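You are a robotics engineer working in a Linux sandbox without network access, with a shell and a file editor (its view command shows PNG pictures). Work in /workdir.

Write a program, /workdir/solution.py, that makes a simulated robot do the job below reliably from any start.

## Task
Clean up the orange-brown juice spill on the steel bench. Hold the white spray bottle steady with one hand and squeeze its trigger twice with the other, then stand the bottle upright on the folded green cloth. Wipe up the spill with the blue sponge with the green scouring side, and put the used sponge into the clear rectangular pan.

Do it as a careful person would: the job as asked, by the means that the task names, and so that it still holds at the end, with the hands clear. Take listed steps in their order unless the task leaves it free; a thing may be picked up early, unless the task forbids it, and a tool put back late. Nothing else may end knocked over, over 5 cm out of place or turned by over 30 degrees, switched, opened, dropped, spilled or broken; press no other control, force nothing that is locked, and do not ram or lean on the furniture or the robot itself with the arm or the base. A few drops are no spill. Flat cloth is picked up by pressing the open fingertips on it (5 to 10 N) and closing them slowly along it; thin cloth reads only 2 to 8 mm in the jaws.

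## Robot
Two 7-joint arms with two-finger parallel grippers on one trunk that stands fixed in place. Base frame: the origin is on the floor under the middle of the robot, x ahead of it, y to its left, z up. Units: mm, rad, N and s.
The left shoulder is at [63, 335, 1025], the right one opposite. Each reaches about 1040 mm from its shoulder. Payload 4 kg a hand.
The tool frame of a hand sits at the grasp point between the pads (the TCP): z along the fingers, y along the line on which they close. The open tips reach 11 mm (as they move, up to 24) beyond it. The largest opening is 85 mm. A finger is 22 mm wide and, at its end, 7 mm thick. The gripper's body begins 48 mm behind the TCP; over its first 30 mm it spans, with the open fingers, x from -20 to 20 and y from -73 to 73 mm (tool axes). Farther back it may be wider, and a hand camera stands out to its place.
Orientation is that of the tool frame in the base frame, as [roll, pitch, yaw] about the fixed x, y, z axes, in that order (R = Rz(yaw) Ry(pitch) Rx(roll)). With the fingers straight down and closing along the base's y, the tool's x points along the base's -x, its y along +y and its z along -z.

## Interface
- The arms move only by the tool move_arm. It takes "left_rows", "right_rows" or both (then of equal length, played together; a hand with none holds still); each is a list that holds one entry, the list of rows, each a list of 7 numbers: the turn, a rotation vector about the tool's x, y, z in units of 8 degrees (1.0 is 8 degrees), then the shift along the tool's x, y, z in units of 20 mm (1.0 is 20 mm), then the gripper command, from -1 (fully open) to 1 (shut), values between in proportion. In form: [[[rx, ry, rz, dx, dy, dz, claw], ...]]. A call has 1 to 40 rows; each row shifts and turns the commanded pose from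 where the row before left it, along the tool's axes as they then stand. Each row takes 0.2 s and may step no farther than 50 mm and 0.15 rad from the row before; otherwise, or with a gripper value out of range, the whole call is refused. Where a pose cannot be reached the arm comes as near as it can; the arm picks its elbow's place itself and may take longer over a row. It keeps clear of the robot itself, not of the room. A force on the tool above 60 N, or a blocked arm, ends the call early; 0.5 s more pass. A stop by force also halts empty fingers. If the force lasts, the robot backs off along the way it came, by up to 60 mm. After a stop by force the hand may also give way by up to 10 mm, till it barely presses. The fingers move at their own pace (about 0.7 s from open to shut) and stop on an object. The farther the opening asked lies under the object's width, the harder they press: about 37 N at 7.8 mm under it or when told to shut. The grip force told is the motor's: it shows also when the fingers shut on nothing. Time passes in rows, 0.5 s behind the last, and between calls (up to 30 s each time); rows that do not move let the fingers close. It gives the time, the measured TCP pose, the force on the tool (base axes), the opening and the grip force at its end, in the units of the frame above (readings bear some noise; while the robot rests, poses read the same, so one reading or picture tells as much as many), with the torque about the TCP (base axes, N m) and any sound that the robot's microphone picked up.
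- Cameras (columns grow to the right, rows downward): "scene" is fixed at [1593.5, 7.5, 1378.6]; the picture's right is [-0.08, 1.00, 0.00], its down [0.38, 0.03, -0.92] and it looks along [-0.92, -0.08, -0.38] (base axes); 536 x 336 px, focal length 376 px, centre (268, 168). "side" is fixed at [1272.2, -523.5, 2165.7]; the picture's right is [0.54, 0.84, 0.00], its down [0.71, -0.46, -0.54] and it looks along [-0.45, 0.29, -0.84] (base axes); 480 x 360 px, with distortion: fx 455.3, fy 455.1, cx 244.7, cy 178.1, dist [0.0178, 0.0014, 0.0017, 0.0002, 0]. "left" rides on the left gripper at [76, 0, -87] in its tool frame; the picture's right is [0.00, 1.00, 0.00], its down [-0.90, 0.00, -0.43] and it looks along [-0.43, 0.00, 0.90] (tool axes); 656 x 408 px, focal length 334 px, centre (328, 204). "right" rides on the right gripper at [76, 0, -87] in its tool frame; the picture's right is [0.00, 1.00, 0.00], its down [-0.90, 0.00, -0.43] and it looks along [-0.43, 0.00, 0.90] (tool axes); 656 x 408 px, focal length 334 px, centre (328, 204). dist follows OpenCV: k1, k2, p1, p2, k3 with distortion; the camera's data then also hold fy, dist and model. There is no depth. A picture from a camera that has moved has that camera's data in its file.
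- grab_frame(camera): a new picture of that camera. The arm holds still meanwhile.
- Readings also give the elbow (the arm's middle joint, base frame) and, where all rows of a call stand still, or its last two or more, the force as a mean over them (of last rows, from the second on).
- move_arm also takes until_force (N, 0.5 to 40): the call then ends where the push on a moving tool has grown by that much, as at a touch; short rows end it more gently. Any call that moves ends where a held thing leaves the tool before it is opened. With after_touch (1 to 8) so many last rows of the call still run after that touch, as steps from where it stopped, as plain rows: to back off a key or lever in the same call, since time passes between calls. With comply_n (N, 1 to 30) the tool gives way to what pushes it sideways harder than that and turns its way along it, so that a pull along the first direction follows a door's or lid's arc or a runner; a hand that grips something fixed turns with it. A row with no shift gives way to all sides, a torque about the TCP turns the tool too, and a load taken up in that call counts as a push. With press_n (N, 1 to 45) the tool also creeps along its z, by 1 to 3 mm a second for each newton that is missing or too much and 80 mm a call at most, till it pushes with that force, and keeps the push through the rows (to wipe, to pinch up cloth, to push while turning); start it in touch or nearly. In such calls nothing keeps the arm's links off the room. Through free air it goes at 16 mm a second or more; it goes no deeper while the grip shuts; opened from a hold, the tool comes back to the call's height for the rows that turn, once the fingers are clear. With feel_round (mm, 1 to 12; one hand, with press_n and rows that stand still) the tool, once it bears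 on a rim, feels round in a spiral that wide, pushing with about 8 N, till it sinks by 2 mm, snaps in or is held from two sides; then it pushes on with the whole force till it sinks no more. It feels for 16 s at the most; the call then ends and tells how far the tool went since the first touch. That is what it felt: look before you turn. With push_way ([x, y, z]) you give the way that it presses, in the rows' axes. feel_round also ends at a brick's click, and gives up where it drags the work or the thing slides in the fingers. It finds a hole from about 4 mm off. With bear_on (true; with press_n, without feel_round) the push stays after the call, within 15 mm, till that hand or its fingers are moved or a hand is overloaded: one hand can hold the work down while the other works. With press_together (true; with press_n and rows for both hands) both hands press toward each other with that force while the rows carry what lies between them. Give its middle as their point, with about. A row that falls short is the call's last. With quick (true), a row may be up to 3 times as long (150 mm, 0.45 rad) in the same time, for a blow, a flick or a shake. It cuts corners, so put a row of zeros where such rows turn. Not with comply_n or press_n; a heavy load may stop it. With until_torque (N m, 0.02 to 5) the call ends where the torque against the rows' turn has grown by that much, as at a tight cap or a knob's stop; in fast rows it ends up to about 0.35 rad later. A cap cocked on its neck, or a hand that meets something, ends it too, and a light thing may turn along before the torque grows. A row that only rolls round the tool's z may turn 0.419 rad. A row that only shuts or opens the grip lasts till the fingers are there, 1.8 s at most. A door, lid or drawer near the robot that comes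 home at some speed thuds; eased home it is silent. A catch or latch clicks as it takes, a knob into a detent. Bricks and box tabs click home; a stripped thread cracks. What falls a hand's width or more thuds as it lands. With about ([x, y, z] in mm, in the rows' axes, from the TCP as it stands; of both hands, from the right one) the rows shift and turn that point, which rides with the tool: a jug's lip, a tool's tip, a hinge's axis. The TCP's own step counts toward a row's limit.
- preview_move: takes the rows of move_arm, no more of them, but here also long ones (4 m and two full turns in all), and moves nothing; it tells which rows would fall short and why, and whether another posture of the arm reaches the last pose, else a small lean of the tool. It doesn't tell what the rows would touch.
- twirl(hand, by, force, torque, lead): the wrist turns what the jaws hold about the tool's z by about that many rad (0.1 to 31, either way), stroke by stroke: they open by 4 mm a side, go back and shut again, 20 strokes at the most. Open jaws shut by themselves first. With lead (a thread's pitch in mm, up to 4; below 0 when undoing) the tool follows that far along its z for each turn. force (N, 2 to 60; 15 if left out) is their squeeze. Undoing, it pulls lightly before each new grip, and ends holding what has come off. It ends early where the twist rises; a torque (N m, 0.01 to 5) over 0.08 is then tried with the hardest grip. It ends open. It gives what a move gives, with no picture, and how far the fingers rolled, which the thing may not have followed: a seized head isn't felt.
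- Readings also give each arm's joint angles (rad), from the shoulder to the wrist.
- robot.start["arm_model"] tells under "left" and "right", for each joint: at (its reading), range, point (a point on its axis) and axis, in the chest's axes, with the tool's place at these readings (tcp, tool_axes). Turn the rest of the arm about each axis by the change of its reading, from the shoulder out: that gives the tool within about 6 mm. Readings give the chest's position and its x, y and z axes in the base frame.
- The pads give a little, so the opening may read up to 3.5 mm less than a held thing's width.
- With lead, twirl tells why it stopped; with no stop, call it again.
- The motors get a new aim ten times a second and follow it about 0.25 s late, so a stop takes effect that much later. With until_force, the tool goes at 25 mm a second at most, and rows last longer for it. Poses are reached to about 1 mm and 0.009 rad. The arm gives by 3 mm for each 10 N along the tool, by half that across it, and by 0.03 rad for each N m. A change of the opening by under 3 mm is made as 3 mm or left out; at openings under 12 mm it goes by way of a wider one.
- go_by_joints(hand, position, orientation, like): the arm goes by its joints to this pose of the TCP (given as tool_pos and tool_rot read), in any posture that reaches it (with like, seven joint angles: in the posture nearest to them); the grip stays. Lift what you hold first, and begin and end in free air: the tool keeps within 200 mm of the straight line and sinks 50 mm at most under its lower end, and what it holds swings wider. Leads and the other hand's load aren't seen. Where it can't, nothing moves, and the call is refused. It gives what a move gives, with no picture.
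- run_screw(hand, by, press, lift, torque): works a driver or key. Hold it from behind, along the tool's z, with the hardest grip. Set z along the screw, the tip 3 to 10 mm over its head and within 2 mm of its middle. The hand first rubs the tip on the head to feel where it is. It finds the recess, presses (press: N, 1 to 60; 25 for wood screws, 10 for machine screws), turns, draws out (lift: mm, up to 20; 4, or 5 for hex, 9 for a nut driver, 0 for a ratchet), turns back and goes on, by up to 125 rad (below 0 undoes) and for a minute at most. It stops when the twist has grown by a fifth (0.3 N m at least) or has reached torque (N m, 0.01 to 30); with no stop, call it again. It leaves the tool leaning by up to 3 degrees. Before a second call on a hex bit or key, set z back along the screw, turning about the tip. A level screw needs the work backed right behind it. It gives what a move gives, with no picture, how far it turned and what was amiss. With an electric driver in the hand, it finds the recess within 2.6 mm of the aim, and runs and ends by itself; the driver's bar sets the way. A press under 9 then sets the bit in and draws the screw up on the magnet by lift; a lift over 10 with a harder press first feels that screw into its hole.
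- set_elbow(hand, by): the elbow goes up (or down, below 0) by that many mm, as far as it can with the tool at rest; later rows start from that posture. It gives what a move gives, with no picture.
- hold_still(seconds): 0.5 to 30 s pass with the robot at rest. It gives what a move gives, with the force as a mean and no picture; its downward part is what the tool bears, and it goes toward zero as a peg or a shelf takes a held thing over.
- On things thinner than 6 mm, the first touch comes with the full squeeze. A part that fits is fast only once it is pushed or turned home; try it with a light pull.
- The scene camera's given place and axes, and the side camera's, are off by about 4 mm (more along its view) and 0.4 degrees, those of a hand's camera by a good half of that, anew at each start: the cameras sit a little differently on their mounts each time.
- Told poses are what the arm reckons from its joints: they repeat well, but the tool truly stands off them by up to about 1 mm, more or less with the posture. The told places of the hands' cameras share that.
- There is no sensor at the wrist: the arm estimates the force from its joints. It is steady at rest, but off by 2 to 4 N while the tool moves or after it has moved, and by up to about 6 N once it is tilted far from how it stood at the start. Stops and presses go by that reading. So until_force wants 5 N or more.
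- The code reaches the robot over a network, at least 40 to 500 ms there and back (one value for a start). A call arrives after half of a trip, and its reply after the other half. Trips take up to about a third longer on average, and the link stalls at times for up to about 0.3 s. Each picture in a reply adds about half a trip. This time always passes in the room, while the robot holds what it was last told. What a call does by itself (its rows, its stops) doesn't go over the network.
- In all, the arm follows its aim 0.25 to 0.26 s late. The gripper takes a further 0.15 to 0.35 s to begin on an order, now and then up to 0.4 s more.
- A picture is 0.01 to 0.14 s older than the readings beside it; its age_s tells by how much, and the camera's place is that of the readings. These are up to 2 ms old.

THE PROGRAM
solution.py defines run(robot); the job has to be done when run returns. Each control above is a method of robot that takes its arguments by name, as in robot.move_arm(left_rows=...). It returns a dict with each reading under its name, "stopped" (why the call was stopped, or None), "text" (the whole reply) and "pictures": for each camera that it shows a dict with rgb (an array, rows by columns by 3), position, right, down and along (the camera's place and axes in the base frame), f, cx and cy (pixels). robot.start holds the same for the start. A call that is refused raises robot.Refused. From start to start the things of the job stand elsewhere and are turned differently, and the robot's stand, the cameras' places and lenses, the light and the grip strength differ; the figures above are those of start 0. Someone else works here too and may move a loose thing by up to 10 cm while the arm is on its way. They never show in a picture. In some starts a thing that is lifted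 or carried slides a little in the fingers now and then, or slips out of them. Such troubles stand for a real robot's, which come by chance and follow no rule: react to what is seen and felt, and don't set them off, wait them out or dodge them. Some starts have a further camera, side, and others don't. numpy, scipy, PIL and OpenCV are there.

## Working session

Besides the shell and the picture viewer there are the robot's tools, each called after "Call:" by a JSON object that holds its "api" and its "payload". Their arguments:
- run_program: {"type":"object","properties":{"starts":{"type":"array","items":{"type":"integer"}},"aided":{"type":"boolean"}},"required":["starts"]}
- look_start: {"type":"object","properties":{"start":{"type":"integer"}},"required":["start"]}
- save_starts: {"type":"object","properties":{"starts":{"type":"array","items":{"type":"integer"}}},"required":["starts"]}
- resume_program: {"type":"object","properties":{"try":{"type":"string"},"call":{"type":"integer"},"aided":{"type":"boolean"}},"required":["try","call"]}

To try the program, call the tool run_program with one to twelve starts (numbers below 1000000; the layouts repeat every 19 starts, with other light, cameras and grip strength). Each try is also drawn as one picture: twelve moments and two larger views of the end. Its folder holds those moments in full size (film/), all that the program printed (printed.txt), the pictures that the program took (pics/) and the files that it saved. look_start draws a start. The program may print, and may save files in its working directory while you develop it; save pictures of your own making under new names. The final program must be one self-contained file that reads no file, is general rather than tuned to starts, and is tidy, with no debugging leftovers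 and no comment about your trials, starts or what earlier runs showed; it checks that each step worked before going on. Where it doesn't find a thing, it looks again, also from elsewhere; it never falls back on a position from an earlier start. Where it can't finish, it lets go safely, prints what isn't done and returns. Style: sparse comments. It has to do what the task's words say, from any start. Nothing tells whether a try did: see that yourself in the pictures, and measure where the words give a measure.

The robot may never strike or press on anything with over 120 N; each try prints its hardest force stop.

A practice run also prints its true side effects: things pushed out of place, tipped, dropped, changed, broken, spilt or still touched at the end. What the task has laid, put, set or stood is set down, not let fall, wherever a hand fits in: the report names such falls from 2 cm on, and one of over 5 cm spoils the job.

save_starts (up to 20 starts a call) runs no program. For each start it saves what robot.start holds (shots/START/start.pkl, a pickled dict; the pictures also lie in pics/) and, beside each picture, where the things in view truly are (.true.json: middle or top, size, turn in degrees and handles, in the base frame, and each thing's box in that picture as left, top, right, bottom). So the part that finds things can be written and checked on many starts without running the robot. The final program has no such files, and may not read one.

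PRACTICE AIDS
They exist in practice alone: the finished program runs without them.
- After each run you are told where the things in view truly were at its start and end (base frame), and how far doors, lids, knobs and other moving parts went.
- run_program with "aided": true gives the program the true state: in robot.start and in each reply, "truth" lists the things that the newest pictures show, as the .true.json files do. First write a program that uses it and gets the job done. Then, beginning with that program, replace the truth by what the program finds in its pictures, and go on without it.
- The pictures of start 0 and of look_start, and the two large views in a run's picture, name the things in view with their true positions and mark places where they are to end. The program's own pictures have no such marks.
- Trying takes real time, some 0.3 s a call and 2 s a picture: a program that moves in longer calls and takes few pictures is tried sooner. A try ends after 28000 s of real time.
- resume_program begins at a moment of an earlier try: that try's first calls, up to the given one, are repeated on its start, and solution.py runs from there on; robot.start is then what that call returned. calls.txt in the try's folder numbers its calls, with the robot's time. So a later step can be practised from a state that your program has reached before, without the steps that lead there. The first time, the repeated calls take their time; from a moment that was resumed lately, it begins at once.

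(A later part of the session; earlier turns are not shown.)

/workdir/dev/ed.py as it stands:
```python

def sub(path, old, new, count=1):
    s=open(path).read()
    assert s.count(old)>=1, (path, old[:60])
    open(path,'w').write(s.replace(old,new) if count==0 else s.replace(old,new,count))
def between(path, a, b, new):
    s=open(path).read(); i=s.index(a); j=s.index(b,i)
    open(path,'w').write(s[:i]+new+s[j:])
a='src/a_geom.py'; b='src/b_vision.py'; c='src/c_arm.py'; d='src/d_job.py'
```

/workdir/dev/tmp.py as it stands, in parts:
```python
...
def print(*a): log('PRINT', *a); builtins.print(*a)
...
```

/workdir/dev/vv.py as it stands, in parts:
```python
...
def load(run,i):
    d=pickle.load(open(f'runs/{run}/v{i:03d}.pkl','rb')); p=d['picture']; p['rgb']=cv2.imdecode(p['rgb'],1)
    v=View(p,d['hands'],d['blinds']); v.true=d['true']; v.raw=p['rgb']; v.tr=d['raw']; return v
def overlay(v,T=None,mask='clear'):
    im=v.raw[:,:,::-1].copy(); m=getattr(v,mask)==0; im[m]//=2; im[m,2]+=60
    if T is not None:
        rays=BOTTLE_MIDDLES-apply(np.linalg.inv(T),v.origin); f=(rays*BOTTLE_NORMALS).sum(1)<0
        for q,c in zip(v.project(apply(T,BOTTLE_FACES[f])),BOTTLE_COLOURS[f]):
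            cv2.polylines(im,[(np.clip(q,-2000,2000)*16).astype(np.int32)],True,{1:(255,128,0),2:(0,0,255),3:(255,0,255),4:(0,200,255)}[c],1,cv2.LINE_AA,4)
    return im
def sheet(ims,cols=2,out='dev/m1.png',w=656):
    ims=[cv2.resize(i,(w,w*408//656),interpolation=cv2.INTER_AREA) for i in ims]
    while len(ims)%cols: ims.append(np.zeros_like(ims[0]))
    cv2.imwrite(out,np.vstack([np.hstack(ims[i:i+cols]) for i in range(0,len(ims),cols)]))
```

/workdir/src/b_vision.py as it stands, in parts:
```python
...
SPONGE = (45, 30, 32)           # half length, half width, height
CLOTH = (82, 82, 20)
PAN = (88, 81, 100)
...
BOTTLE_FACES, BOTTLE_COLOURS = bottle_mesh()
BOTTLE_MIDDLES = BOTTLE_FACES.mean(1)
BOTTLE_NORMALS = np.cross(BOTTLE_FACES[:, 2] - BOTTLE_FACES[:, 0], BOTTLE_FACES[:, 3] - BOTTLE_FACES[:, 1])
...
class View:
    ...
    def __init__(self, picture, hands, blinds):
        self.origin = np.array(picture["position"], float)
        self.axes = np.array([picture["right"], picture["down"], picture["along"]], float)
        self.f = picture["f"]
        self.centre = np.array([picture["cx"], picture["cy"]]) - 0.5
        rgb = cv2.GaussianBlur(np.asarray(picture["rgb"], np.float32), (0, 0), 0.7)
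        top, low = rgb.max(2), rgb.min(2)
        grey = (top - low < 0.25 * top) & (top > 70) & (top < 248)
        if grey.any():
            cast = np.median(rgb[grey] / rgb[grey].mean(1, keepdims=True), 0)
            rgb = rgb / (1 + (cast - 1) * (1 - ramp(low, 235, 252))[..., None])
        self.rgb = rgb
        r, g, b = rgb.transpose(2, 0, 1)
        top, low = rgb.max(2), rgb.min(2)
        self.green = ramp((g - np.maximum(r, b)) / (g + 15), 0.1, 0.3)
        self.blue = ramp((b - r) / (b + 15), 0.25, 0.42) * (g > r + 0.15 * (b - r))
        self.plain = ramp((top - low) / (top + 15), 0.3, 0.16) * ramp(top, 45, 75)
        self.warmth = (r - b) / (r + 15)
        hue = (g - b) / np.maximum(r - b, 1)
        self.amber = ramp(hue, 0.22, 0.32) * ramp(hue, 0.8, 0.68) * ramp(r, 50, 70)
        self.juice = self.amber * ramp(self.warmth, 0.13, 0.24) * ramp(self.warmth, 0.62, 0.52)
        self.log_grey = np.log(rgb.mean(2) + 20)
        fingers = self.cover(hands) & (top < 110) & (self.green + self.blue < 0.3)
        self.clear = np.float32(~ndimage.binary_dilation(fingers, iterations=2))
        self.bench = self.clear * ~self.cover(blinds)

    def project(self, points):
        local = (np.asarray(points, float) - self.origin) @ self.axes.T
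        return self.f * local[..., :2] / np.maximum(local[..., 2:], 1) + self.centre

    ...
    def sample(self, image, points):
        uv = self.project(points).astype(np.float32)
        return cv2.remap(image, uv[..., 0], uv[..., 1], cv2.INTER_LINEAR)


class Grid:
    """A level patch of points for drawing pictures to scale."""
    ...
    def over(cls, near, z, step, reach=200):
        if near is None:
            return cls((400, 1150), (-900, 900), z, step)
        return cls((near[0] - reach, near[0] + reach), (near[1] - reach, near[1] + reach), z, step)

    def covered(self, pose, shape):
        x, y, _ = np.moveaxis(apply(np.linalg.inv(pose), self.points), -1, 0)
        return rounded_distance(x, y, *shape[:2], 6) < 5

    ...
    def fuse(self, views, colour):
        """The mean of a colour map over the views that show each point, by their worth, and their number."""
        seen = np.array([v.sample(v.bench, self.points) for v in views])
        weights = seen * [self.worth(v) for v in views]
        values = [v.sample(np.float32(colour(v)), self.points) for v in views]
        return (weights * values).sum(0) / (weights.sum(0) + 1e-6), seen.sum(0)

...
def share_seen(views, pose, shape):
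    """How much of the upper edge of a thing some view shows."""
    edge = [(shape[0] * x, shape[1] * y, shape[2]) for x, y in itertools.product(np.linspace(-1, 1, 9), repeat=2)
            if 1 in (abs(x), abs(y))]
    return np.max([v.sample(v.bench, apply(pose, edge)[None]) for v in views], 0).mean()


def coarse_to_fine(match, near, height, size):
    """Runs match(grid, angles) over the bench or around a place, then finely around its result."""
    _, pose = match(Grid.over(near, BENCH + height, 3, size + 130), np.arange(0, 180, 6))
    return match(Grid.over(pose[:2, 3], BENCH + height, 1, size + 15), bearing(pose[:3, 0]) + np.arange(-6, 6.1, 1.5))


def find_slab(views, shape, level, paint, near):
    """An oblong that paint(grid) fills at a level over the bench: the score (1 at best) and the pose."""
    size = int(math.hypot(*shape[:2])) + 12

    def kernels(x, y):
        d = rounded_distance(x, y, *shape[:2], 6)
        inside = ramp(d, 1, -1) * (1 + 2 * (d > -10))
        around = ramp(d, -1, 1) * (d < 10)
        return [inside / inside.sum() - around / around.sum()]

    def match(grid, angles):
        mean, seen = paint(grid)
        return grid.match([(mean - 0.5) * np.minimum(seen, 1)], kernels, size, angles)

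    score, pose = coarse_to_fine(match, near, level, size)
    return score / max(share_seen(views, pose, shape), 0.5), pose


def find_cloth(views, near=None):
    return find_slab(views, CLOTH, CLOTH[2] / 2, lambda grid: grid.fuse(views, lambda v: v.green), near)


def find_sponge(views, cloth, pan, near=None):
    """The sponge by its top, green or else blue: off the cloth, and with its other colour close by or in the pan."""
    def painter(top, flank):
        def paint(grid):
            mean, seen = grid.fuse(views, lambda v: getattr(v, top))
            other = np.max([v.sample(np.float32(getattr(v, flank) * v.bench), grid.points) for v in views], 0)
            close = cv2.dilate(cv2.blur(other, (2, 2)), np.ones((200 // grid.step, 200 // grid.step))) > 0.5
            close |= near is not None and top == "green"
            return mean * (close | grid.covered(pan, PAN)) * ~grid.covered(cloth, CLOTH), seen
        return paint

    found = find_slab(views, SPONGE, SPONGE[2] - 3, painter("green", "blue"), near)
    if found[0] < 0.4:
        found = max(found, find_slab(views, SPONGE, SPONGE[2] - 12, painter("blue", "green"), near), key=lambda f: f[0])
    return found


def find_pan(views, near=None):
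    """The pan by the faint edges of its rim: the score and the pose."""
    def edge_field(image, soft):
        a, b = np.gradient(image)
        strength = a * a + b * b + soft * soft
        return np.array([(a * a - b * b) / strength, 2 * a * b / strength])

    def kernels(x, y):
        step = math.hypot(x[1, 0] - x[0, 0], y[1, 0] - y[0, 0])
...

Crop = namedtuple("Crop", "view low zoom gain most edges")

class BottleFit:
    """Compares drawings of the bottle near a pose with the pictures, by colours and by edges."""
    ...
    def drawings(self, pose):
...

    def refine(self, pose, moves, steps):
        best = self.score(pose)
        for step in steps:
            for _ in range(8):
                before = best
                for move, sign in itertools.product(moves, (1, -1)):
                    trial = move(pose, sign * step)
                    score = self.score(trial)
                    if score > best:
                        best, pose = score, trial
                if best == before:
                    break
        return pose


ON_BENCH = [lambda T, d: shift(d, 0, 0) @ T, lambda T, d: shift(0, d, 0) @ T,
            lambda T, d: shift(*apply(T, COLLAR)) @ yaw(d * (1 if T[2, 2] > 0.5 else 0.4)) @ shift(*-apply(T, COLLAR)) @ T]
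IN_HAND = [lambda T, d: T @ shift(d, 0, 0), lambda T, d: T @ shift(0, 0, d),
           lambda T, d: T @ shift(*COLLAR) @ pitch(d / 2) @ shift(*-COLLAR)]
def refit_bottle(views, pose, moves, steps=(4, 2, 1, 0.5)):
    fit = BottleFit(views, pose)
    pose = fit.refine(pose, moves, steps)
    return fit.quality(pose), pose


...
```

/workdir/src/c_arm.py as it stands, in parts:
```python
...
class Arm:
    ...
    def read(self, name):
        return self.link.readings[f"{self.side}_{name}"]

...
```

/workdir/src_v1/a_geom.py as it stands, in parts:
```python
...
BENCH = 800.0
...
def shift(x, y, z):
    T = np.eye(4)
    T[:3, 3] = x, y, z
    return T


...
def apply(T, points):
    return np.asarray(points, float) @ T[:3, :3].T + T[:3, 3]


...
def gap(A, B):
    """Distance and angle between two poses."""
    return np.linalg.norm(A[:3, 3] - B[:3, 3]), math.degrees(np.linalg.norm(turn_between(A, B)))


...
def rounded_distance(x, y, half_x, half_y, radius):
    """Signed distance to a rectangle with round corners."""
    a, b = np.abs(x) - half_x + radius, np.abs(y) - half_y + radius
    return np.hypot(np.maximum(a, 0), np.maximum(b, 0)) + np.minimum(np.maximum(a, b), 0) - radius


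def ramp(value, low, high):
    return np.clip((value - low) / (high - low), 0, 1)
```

```bash
cd /workdir && cat dev/showb.py dev/evb.py; cat > dev/t1.py <<'E'
exec(open('dev/vv.py').read())
ims=[]
for r,i in (('013_start2',12),('013_start2',20),('013_start6',18)):
    v=load(r,i); ims+=[v.raw[:,:,::-1].copy(), overlay(v,v.true['bottle']), np.uint8(np.dstack([v.plain,v.green,v.plain*0+1-v.clear])*255)]
sheet(ims,3,w=520)
E
python dev/t1.py
```

```text
import sys
exec(open('dev/vv.py').read())
ims=[]
for a in sys.argv[1:]:
    r,i=a.split(':'); v=load(r,int(i)); U=v.true['bottle']; T=refit_bottle([v],U,ON_BENCH[:2],(2,1))[1] if 0 else U
    c=v.project(apply(T,(5,0,225))); d=(apply(T,(5,0,225))-v.origin)@v.axes[2]; h=85*v.f/d; z=190/h
    M=np.array([[z,0,190-z*c[0]],[0,z,190-z*c[1]]]); im=cv2.warpAffine(v.raw[:,:,::-1].copy(),M,(380,380),flags=cv2.INTER_CUBIC); o=im.copy()
    rays=BOTTLE_MIDDLES-apply(np.linalg.inv(T),v.origin); f=np.flatnonzero((rays*BOTTLE_NORMALS).sum(1)<0); f=f[np.argsort(-(rays[f]**2).sum(1))]
    cv=np.zeros((380,380),np.uint8)
    for q,k in zip(v.project(apply(T,BOTTLE_FACES[f])),BOTTLE_COLOURS[f]): cv2.fillConvexPoly(cv,((q*z+M[:,2])).round().astype(np.int32),int(k))
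    e=(cv2.dilate(cv,np.ones((2,2)))!=cv2.erode(cv,np.ones((2,2)))); o[e]=(0,0,255); ims.append(o)
cv2.imwrite('dev/m1.png',np.hstack(ims))
import sys,functools
exec(open('dev/vv.py').read())
ld=functools.lru_cache(40)(load)
def parts(V,T):
    fit=BottleFit(V,T); S=np.zeros((5,3))
    for crop,canvas,(col,pix) in fit.drawings(T):
        w=crop.most[2][pix]; green=(crop.gain[2][pix]+w)/2; plain=crop.gain[4][pix]/0.02
        for k in (1,2,3): S[k]+=w[col==k].sum(),green[col==k].sum(),plain[col==k].sum()
    return S[2,0],S[2,1]/max(S[2,0],1),S[1,2]/max(S[1,0],1),S[1,1]/max(S[1,0],1)
def one(run):
    out=[];done=set();rng=np.random.default_rng(0)
    for f,n,ids,args,r in pickle.load(open(f'runs/{run}/finds.pkl','rb')):
        if n!='bottle' or tuple(ids) in done or len(ids)>4: continue
        done.add(tuple(ids)); V=[ld(run,i) for i in ids]; U=V[-1].true['bottle']
        q,T=refit_bottle(V,U,ON_BENCH if U[2,2]>.9 else IN_HAND); out.append((run,ids,1,q,*parts(V,T)))
        for _ in range(2):
            a=rng.uniform(0,6.3); P=shift(*rng.uniform(40,120)*np.array([np.cos(a),np.sin(a)]),0)@U
            q,T=refit_bottle(V,P,ON_BENCH if U[2,2]>.9 else IN_HAND)
            if gap(T,U)[0]>20: out.append((run,ids,0,q,*parts(V,T)))
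    return out
if __name__=='__main__':
    from multiprocessing import Pool
    runs=[os.path.basename(os.path.dirname(p)) for g in sys.argv[1:] for p in sorted(glob.glob(f'runs/{g}*/finds.pkl'))]
    with Pool(2) as p: R=sum(p.map(one,runs,1),[])
    f='q%.2f area%.0f recall%.2f pale%.2f spill%.2f'
    for r in sorted([r for r in R if r[2]],key=lambda r:r[3])[:8]+sorted([r for r in R if r[2]],key=lambda r:r[5])[:4]: print('T',r[0],r[1],f%r[3:])
    for r in sorted([r for r in R if not r[2]],key=lambda r:-r[3])[:6]+sorted([r for r in R if not r[2]],key=lambda r:-r[5])[:4]: print('F',r[0],r[1],f%r[3:])
    print(len(R))
```

View /workdir/dev/m1.png

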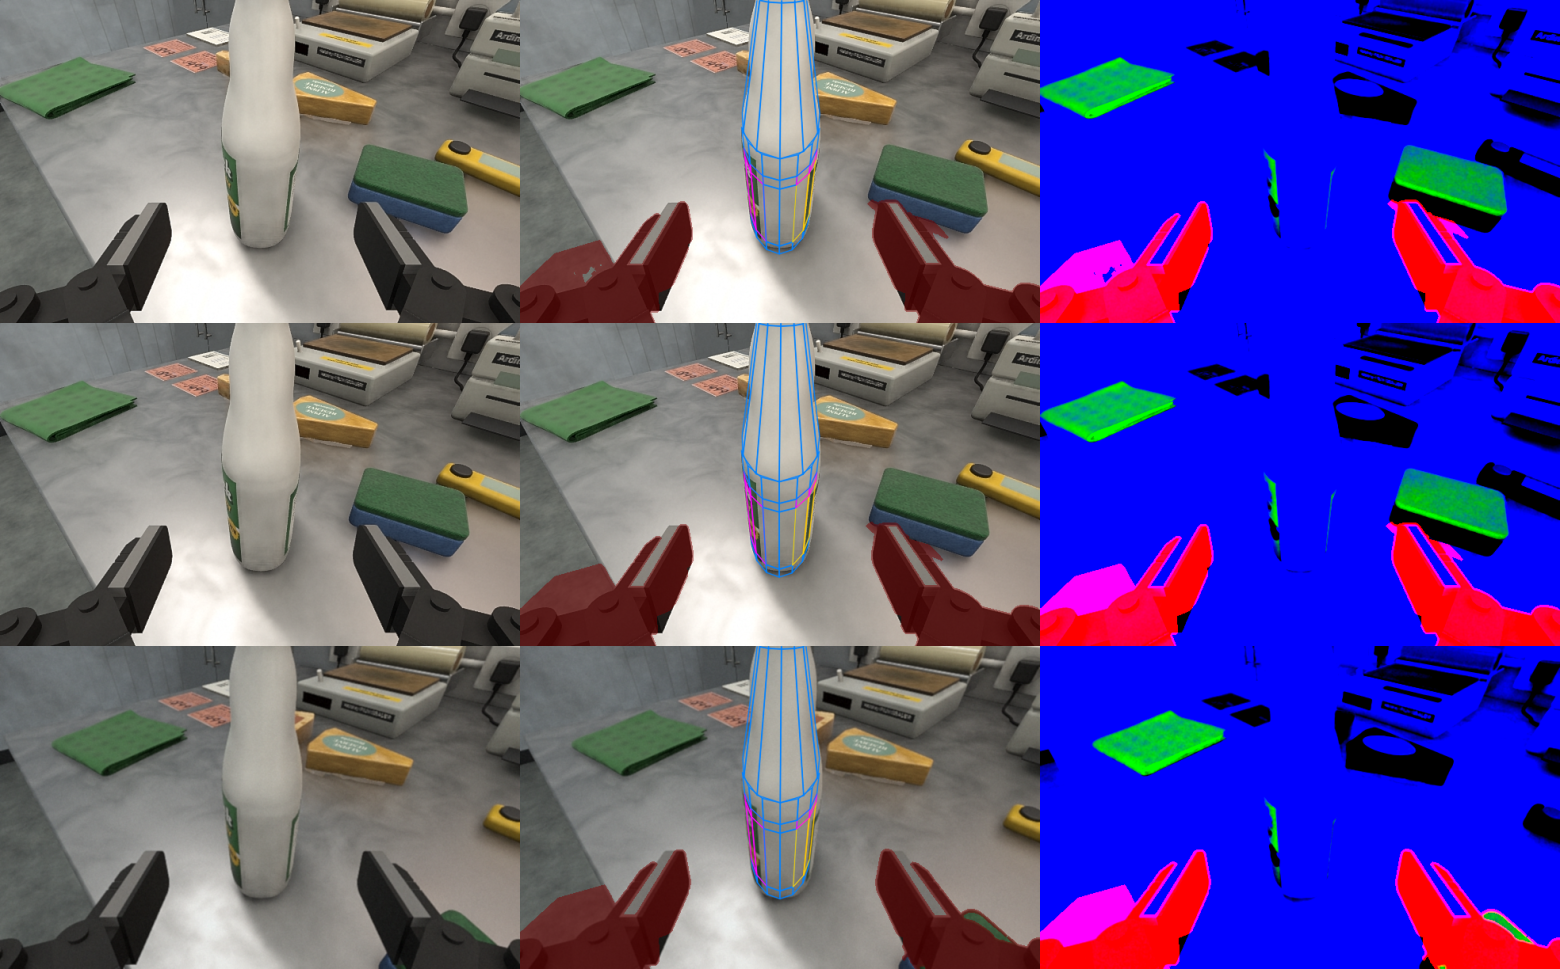

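```bash
cd /workdir && cat > dev/t1.py <<'E'
exec(open('dev/vv.py').read())
for r in sorted(glob.glob('runs/013_start*')+glob.glob('runs/012_start*')):
    o=[]
    for i in range(4):
        v=load(r[5:],i); R,G,B=v.rgb.transpose(2,0,1); gr=(G-np.maximum(R,B))/(G+15); bl=(B-R)/(B+15)
        for n,z,h in (('cloth',18,(50,50)),('sponge',31,(30,18))):
            P=apply(v.true[n],np.array([[(x,y,z) for x in np.linspace(-h[0],h[0],9) for y in np.linspace(-h[1],h[1],9)]])); ok=v.sample(v.bench,P)>.99
            if ok.sum()>40: o.append(f"{'lr'[i%2]}{n[0]}{np.median(v.sample(gr,P)[ok]):.2f}")
        o.append(f"bg{np.percentile(gr[(gr<0.15)&(v.clear>0)],95):.2f}")
    print(r[5:],*o)
E
python dev/t1.py; cat > dev/evb.py <<'E'
import sys,functools
exec(open('dev/vv.py').read())
ld=functools.lru_cache(40)(load)
def parts(V,T):
    fit=BottleFit(V,T); e=n=0
    for crop,canvas,_ in fit.drawings(T):
        w=crop.most[2].reshape(canvas.shape)
        for m,E,W in ((canvas[1:]!=canvas[:-1],crop.edges[0][:-1],w[:-1]),(canvas[:,1:]!=canvas[:,:-1],crop.edges[1][:,:-1],w[:,:-1])):
            e+=E[m].sum(); n+=3.5*W[m].sum()
    return e/max(n,1),n/3.5
def one(run):
    out=[];done=set();rng=np.random.default_rng(0)
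    F=[f for f in pickle.load(open(f'runs/{run}/finds.pkl','rb')) if f[1]=='bottle' and len(f[2])<=4]
    for f,n,ids,args,r in F[:14]+F[14::25]:
        if tuple(ids) in done: continue
        done.add(tuple(ids)); V=[ld(run,i) for i in ids]; U=V[-1].true['bottle']
        if U[2,2]<0.6: continue
        q,T=refit_bottle(V,U,ON_BENCH if U[2,2]>.9 else IN_HAND); out.append((run,ids,1,q,*parts(V,T),gap(T,U)[0]))
        for _ in range(2):
            a=rng.uniform(0,6.3); P=shift(*rng.uniform(25,100)*np.array([np.cos(a),np.sin(a)]),0)@U
            q,T=refit_bottle(V,P,ON_BENCH if U[2,2]>.9 else IN_HAND)
            if gap(T,U)[0]>18: out.append((run,ids,0,q,*parts(V,T),gap(T,U)[0]))
    return out
if __name__=='__main__':
    from multiprocessing import Pool
    runs=[os.path.basename(os.path.dirname(p)) for g in sys.argv[1:] for p in sorted(glob.glob(f'runs/{g}*/finds.pkl'))]
    with Pool(2) as p: R=sum(p.map(one,runs,1),[])
    pickle.dump(R,open('dev/evb.pkl','wb'))
    f='q%.2f edge%.2f n%.0f err%.1f'
    T=[r for r in R if r[2]];Fa=[r for r in R if not r[2]]
    for r in sorted(T,key=lambda r:r[3])[:5]+sorted(T,key=lambda r:r[4])[:5]: print('T',r[0],r[1],f%r[3:])
    for r in sorted(Fa,key=lambda r:-r[3])[:5]+sorted(Fa,key=lambda r:-r[4])[:5]: print('F',r[0],r[1],f%r[3:])
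    print(len(T),len(Fa),'err',np.percentile([r[-1] for r in T],[50,90,100]))
    for k in (0,1,2,3,5): print(k,'T %.2f %.2f'%tuple(np.percentile([r[3]+k*r[4] for r in T],[0,5])),'F %.2f %.2f'%tuple(np.percentile([r[3]+k*r[4] for r in Fa],[95,100])))
E
time python dev/evb.py 013 012
```

```text
012_start0 lc0.37 ls0.30 bg0.01 rs0.27 bg0.02 ls-0.02 bg0.02 rc0.28 rs-0.02 bg0.01
012_start1 lc0.36 bg0.01 rs0.30 bg0.01 lc0.34 ls0.21 bg0.02 rc0.02 bg0.01
012_start13 lc0.36 ls0.01 bg0.00 rs0.29 bg0.01 ls0.23 bg0.01 rc0.28 bg0.01
013_start0 lc0.37 ls0.30 bg0.01 rs0.27 bg0.02 ls-0.02 bg0.02 rc0.28 rs-0.02 bg0.01
013_start1 lc0.36 bg0.01 rs0.30 bg0.01 lc0.35 ls0.21 bg0.02 rc0.02 bg0.01
013_start2 lc0.37 ls0.29 bg0.02 rs0.30 bg0.02 ls0.22 bg0.02 rc0.28 rs0.24 bg0.01
013_start3 lc0.36 ls0.29 bg0.01 rs0.27 bg0.00 ls0.25 bg0.01 rc-0.01 rs0.24 bg0.01
013_start4 lc0.36 ls0.29 bg0.01 rs0.28 bg0.01 ls0.23 bg0.01 rc0.27 rs0.23 bg0.01
013_start5 lc0.35 ls0.30 bg0.01 rs0.26 bg0.01 bg0.01 rc0.26 rs0.23 bg0.01
013_start6 lc0.37 ls0.29 bg0.02 rs0.31 bg0.02 lc0.34 ls0.23 bg0.02 rc-0.02 rs0.25 bg0.01
013_start7 lc0.36 ls0.28 bg0.01 rs0.29 bg0.01 lc0.01 ls0.23 bg0.01 rc0.27 rs0.25 bg0.02
013_start8 lc0.36 ls0.28 bg0.01 rs0.29 bg0.01 ls-0.01 bg0.01 rc-0.02 rs0.26 bg0.01
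013_start9 lc0.36 ls0.28 bg0.01 rs0.29 bg0.01 ls0.25 bg0.01 rc0.26 rs0.26 bg0.01
T 013_start2 [12, 13] q-0.07 edge0.24 n1160 err1.1
T 013_start2 [10, 11] q-0.06 edge0.27 n1694 err2.1
T 013_start5 [6, 7] q-0.04 edge0.25 n1195 err0.7
T 013_start5 [48, 49] q-0.01 edge0.26 n1206 err1.0
T 013_start5 [12, 13] q-0.01 edge0.26 n1204 err2.0
T 013_start4 [8, 9] q0.30 edge0.15 n1947 err2.2
T 013_start4 [8, 9, 10, 11] q0.29 edge0.17 n3665 err3.2
T 013_start4 [4, 5] q0.28 edge0.18 n2082 err7.4
T 012_start1 [14, 15, 16, 17] q0.38 edge0.18 n2612 err0.7
T 013_start8 [0, 1, 2, 3] q0.27 edge0.18 n3361 err2.0
F 012_start0 [10] q0.61 edge0.21 n1467 err34.8
F 012_start1 [10] q0.53 edge0.19 n1479 err34.7
F 013_start1 [10] q0.52 edge0.17 n1475 err34.7
F 012_start13 [10] q0.51 edge0.22 n1466 err35.6
F 013_start3 [12, 13] q0.28 edge0.02 n1485 err92.7
F 012_start13 [10] q0.51 edge0.22 n1466 err35.6
F 012_start0 [10] q0.61 edge0.21 n1467 err34.8
F 013_start6 [16, 17] q-0.21 edge0.19 n1680 err19.6
F 013_start0 [8, 9, 10, 11] q0.11 edge0.19 n3073 err25.0
F 012_start1 [10] q0.53 edge0.19 n1479 err34.7
196 286 err [ 2.5  5.6 13.1]
0 T -0.07 0.11 F 0.11 0.61
1 T 0.18 0.34 F 0.16 0.81
2 T 0.42 0.57 F 0.20 1.02
3 T 0.67 0.80 F 0.25 1.22
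5 T 1.05 1.23 F 0.34 1.64
real	1m7.906s
user	1m45.928s
sys	0m1.913s
```

```bash
cd /workdir && cat > dev/e1.py <<'E'
exec(open('dev/ed.py').read())
sub(b,'(g + 15), 0.1, 0.3)','(g + 15), 0.07, 0.22)')
sub(b,'''        hue = (g - b)''','''        self.pale = ramp(self.warmth, -0.03, -0.06) * ramp(self.warmth, -0.2, -0.15) * ramp(g, 70, 100) * (g > r)
        hue = (g - b)''')
between(b,'Crop = namedtuple','    def refine(self','''Crop = namedtuple("Crop", "view low zoom shape gain most")


class BottleFit:
    """Compares drawings of the bottle near a pose with the pictures.

    A crop's gain tells what each pixel earns for each colour, and for an edge below it or beside it.
    """

    def __init__(self, views, near, scale=1.0):
        self.crops, self.scale = [], scale
        for v in views:
            depth = (apply(near, [0, 0, 170]) - v.origin) @ v.axes[2]
            if depth < 40:
                continue
            zoom, margin = scale * depth / v.f, 40 * v.f / depth
            uv = v.project(apply(near, BOTTLE_MIDDLES))
            low = np.maximum(uv.min(0) - margin, 0)
            high = np.minimum(uv.max(0) + margin, v.clear.shape[::-1])
            if (high - low).min() * zoom < 8:
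                continue
            to_crop = np.array([[zoom, 0, -zoom * low[0]], [0, zoom, -zoom * low[1]]])
            size = tuple(int(n) for n in (high - low) * zoom)
            green, plain, grey, clear = (cv2.warpAffine(m, to_crop, size)
                                         for m in (v.green, v.plain, v.log_grey, v.clear))
            grey = cv2.GaussianBlur(grey, (0, 0), 1)
            slopes = np.abs([np.diff(grey, axis=axis, append=0) for axis in (0, 1)])
            edges = 3.5 * scale * (slopes / (np.hypot(*slopes) + 0.03) - 0.2)
            colours = [0 * green, 0.25 * plain - 0.23 - 0.6 * green, 2 * green - 1, 0.5 * green - 0.1, 0.02 * plain]
            weight = cv2.erode(clear, np.ones((3, 3))).ravel() * min(1, 400 / depth)
            gain = np.reshape([*colours, *edges], (7, -1)) * weight
            most = np.outer([0, 0.02, 1, 0.22, 0.02, 1.5 * scale, 1.5 * scale], weight)
            self.crops.append(Crop(v, low, zoom, green.shape, gain, most))

    def drawings(self, pose):
        """Each crop with the places in its tables that the bottle's drawing picks."""
        for crop in self.crops:
            rays = BOTTLE_MIDDLES - apply(np.linalg.inv(pose), crop.view.origin)
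            facing = np.flatnonzero((rays * BOTTLE_NORMALS).sum(1) < 0)
            order = facing[np.argsort(-(rays[facing] ** 2).sum(1))]
            corners = (crop.view.project(apply(pose, BOTTLE_FACES[order])) - crop.low) * crop.zoom
            canvas = np.zeros(crop.shape, np.uint8)
            for quad, colour in zip((np.clip(corners, -2000, 2000) * 16).astype(np.int32), BOTTLE_COLOURS[order]):
                cv2.fillConvexPoly(canvas, quad, int(colour), cv2.LINE_8, 4)
            flat, width = canvas.ravel(), crop.shape[1]
            inside = np.flatnonzero(flat)
            yield crop, (flat[inside], inside)
            yield crop, (5, np.flatnonzero(flat[width:] != flat[:-width]))
            yield crop, (6, np.flatnonzero(flat[1:] != flat[:-1]))

    def score(self, pose):
        return sum(crop.gain[drawn].sum() for crop, drawn in self.drawings(pose))

    def quality(self, pose):
        """The score as a share of the most that the views could give."""
        return self.score(pose) / max(sum(crop.most[drawn].sum() for crop, drawn in self.drawings(pose)),
                                      1200 * self.scale ** 2)

''')
between(b,'def find_slab','def find_pan','''def find_slab(views, shape, level, paint, near):
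    """An oblong that paint(grid) fills at a level over the bench: the score (1 at best) and the pose."""
    size = int(math.hypot(*shape[:2])) + 12

    def kernels(x, y):
        d = rounded_distance(x, y, *shape[:2], 6)
        inside = ramp(d, 1, -1) * (1 + 2 * (d > -10))
        around = ramp(d, -1, 1) * (d < 10)
        return [inside / inside.sum() - around / around.sum()]

    def match(grid, angles):
        mean, seen = paint(grid)
        return grid.match([(mean - 0.4) * np.minimum(seen, 1)], kernels, size, angles)

    score, pose = coarse_to_fine(match, near, level, size)
    grid = Grid.over(pose[:2, 3], BENCH + level, 3)
    mean, seen = paint(grid)
    inside = grid.covered(pose, shape) * np.minimum(seen, 1)
    filled = (mean * inside).sum() / max(inside.sum(), 50)
    return min(score / max(share_seen(views, pose, shape), 0.5), 1.2 * filled), pose


def find_cloth(views, near=None):
    return find_slab(views, CLOTH, CLOTH[2] / 2, lambda grid: grid.fuse(views, lambda v: v.green), near)


def find_sponge(views, cloth, pan, near=None):
    """The sponge, off the cloth: green on blue, blue on green, or pale all over where the spray has wetted it."""
    def painter(top, flank):
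        def paint(grid):
            mean, seen = grid.fuse(views, lambda v: getattr(v, top))
            other = np.max([v.sample(np.float32(getattr(v, flank) * v.bench), grid.points) for v in views], 0)
            close = cv2.dilate(cv2.blur(other, (2, 2)), np.ones((200 // grid.step, 200 // grid.step))) > 0.5
            close |= near is not None and top == "green"
            return mean * (close | grid.covered(pan, PAN)) * ~grid.covered(cloth, CLOTH), seen
        return paint

    found = []
    for top, flank, level in (("green", "blue", 29), ("pale", "pale", 16), ("blue", "green", 20)):
        found.append(find_slab(views, SPONGE, level, painter(top, flank), near))
        if found[-1][0] > 0.55:
            break
    return max(found, key=lambda f: f[0])


''')
E
python dev/e1.py; python - <<'E'
s=open('/workdir/dev/evb.py').read()
i=s.index('def parts'); j=s.index('def one')
s=s[:i]+"def parts(V,T): return 0,0\n"+s[j:]
s=s.replace("if gap(T,U)[0]>18:","if gap(T,U)[0]>18 and U[2,2]>.9:").replace("+sorted(T,key=lambda r:r[4])[:5]","+sorted(T,key=lambda r:-r[-1])[:5]").replace("+sorted(Fa,key=lambda r:-r[4])[:5]","").replace("(0,1,2,3,5)","(0,)")
open('/workdir/dev/evb.py','w').write(s)
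E
time python dev/evb.py 013 012; python dev/ev.py sponge 013_start6 012 013_start1 | cut -c1-120
```

```text
T 013_start4 [14, 15, 16, 17] q0.34 edge0.00 n0 err4.3
T 013_start4 [8, 9] q0.36 edge0.00 n0 err5.0
T 013_start5 [6, 7] q0.37 edge0.00 n0 err0.7
T 013_start4 [4, 5] q0.38 edge0.00 n0 err6.7
T 013_start4 [14, 15] q0.38 edge0.00 n0 err4.5
T 013_start5 [120, 121] q0.39 edge0.00 n0 err14.1
T 013_start2 [12, 13] q0.43 edge0.00 n0 err13.3
T 012_start13 [9] q0.83 edge0.00 n0 err7.8
T 012_start13 [10] q0.80 edge0.00 n0 err7.8
T 012_start13 [8] q0.74 edge0.00 n0 err7.7
F 012_start1 [20, 21] q0.39 edge0.00 n0 err128.1
F 013_start0 [8, 9, 10, 11] q0.35 edge0.00 n0 err22.5
F 013_start2 [6, 7] q0.32 edge0.00 n0 err123.5
F 013_start7 [12, 13] q0.29 edge0.00 n0 err94.8
F 013_start7 [228, 229] q0.28 edge0.00 n0 err104.7
196 263 err [ 2.5  5.5 14.1]
0 T 0.34 0.40 F 0.15 0.39
013_start6 0 4 S q0.76 e1.4 a-0.4 | old q0.67 e2.2 a-0.4 | seen 1.00 [-1.  1.]
013_start6 28 2 n q0.54 e5.0 a-0.4 | old q0.17 e220.7 a59.6 | seen 1.00 [ 0. -5.]
013_start6 30 4 S q0.51 e678.1 a38.6 | old q0.48 e537.9 a-4.9 | seen 1.00 [ 361. -574.]
013_start6 34 4 S q0.49 e679.8 a34.1 | old q0.47 e507.3 a67.1 | seen 1.00 [ 361. -576.]
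013_start6 38 4 S q0.51 e681.2 a31.1 | old q0.48 e541.2 a-3.4 | seen 1.00 [ 362. -577.]
013_start6 42 4 S q0.49 e4.5 a-0.4 | old q0.48 e541.1 a-3.4 | seen 1.00 [-4. -2.]
013_start6 50 4 S q0.51 e678.9 a29.6 | old q0.47 e512.1 a-15.4 | seen 1.00 [ 361. -575.]
013_start6 54 4 S q0.48 e674.2 a8.6 | old q0.47 e711.0 a1.1 | seen 1.00 [ 232. -633.]
013_start6 58 4 S q0.52 e677.6 a32.6 | old q0.47 e512.1 a-12.4 | seen 1.00 [ 360. -574.]
013_start6 62 4 S q0.58 e679.8 a35.6 | old q0.47 e511.1 a-10.9 | seen 1.00 [ 361. -576.]
012_start0 0 4 S q0.68 e2.8 a0.8 | old q0.55 e2.2 a-0.7 | seen 1.00 [-2. -2.]
012_start0 17 2 n q0.88 e1.4 a0.8 | old q0.86 e1.4 a0.8 | seen 1.00 [ 1. -1.]
012_start0 25 4 S q0.70 e3.2 a-0.7 | old q0.59 e3.2 a0.8 | seen 1.00 [-1. -3.]
012_start0 29 2 n q0.88 e1.4 a-0.7 | old q0.85 e1.4 a-0.7 | seen 1.00 [ 1. -1.]
012_start0 37 4 S q0.71 e2.2 a-0.1 | old q0.60 e2.2 a-0.1 | seen 1.00 [-1. -2.]
012_start0 41 2 n q0.88 e1.0 a-0.1 | old q0.84 e1.0 a-0.1 | seen 1.00 [1. 0.]
012_start0 49 4 S q0.72 e2.8 a-0.1 | old q0.60 e2.8 a-0.1 | seen 1.00 [-2. -2.]
012_start0 53 2 n q0.87 e0.0 a-0.1 | old q0.84 e0.0 a-0.1 | seen 1.00 [0. 0.]
012_start0 61 4 S q0.72 e2.8 a0.0 | old q0.60 e2.2 a0.0 | seen 1.00 [-2. -2.]
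012_start0 65 2 n q0.87 e1.4 a0.0 | old q0.84 e1.4 a0.0 | seen 1.00 [ 1. -1.]
012_start0 73 4 S q0.74 e2.2 a-0.7 | old q0.63 e2.2 a-0.7 | seen 1.00 [-1. -2.]
012_start0 77 2 n q0.87 e1.4 a-0.7 | old q0.83 e1.4 a-0.7 | seen 1.00 [ 1. -1.]
012_start0 83 2 n q0.87 e0.4 a0.2 | old q0.83 e0.4 a0.2 | seen 1.00 [0.4 0. ]
012_start0 85 4 S q0.75 e1.0 a-1.3 | old q0.65 e1.0 a-1.3 | seen 1.00 [ 0. -1.]
012_start0 89 2 n q0.88 e1.0 a0.2 | old q0.83 e1.0 a0.2 | seen 1.00 [1. 0.]
012_start0 103 2 n q0.83 e3.2 a-0.2 | old q0.64 e3.2 a-0.2 | seen 1.00 [ 3.2 -0.6]
012_start1 0 4 S q0.76 e3.6 a0.4 | old q0.62 e3.6 a0.4 | seen 1.00 [-3. -2.]
012_start13 0 4 S q0.69 e3.2 a-1.2 | old q0.56 e3.0 a0.3 | seen 1.00 [-3.  1.]
012_start13 17 2 n q0.85 e4.5 a0.3 | old q0.78 e4.5 a-1.2 | seen 1.00 [-4. -2.]
012_start13 19 2 n q0.85 e4.1 a-1.2 | old q0.81 e4.1 a-1.2 | seen 1.00 [-4. -1.]
012_start13 23 2 n q0.85 e4.6 a-0.8 | old q0.79 e4.6 a-0.8 | seen 1.00 [-4.3 -1.6]
012_start13 25 4 S q0.72 e4.0 a-0.8 | old q0.57 e3.2 a-0.8 | seen 1.00 [-4.  0.]
012_start13 29 2 n q0.85 e5.4 a-0.8 | old q0.79 e5.4 a-0.8 | seen 1.00 [-5. -2.]
012_start13 31 2 n q0.85 e4.5 a-0.8 | old q0.80 e4.5 a-0.8 | seen 1.00 [-4. -2.]
012_start13 35 2 n q0.85 e4.3 a-0.8 | old q0.78 e4.3 a-0.8 | seen 1.00 [-3.9 -1.7]
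012_start13 37 4 S q0.76 e3.2 a-0.8 | old q0.63 e3.6 a-0.8 | seen 1.00 [-3. -1.]
012_start13 41 2 n q0.85 e4.1 a-0.8 | old q0.78 e4.5 a-0.8 | seen 1.00 [-4. -1.]
012_start13 43 2 n q0.85 e4.1 a-0.8 | old q0.81 e4.1 a-0.8 | seen 1.00 [-4. -1.]
012_start13 47 2 n q0.85 e3.9 a0.7 | old q0.79 e3.9 a-0.8 | seen 1.00 [-3.5 -1.6]
012_start13 49 4 S q0.73 e2.2 a-0.8 | old q0.59 e3.2 a0.7 | seen 1.00 [-2. -1.]
012_start13 53 2 n q0.85 e4.1 a-0.8 | old q0.78 e4.1 a-0.8 | seen 1.00 [-4. -1.]
012_start13 69 2 n q0.80 e3.4 a-0.2 | old q0.63 e3.9 a-0.2 | seen 1.00 [-1.3  3.2]
013_start1 0 4 S q0.76 e3.6 a0.4 | old q0.70 e3.2 a0.4 | seen 1.00 [-3. -2.]
013_start1 16 2 n q0.81 e2.2 a0.4 | old q0.80 e2.0 a0.4 | seen 1.00 [ 1. -2.]
013_start1 18 2 n q0.77 e3.2 a0.4 | old q0.75 e2.2 a0.4 | seen 1.00 [ 1. -3.]
013_start1 26 2 n q0.70 e0.9 a0.7 | old q0.56 e0.9 a0.7 | seen 1.00 [ 0.6 -0.7]
real	0m57.927s
user	1m36.538s
sys	0m1.652s
```

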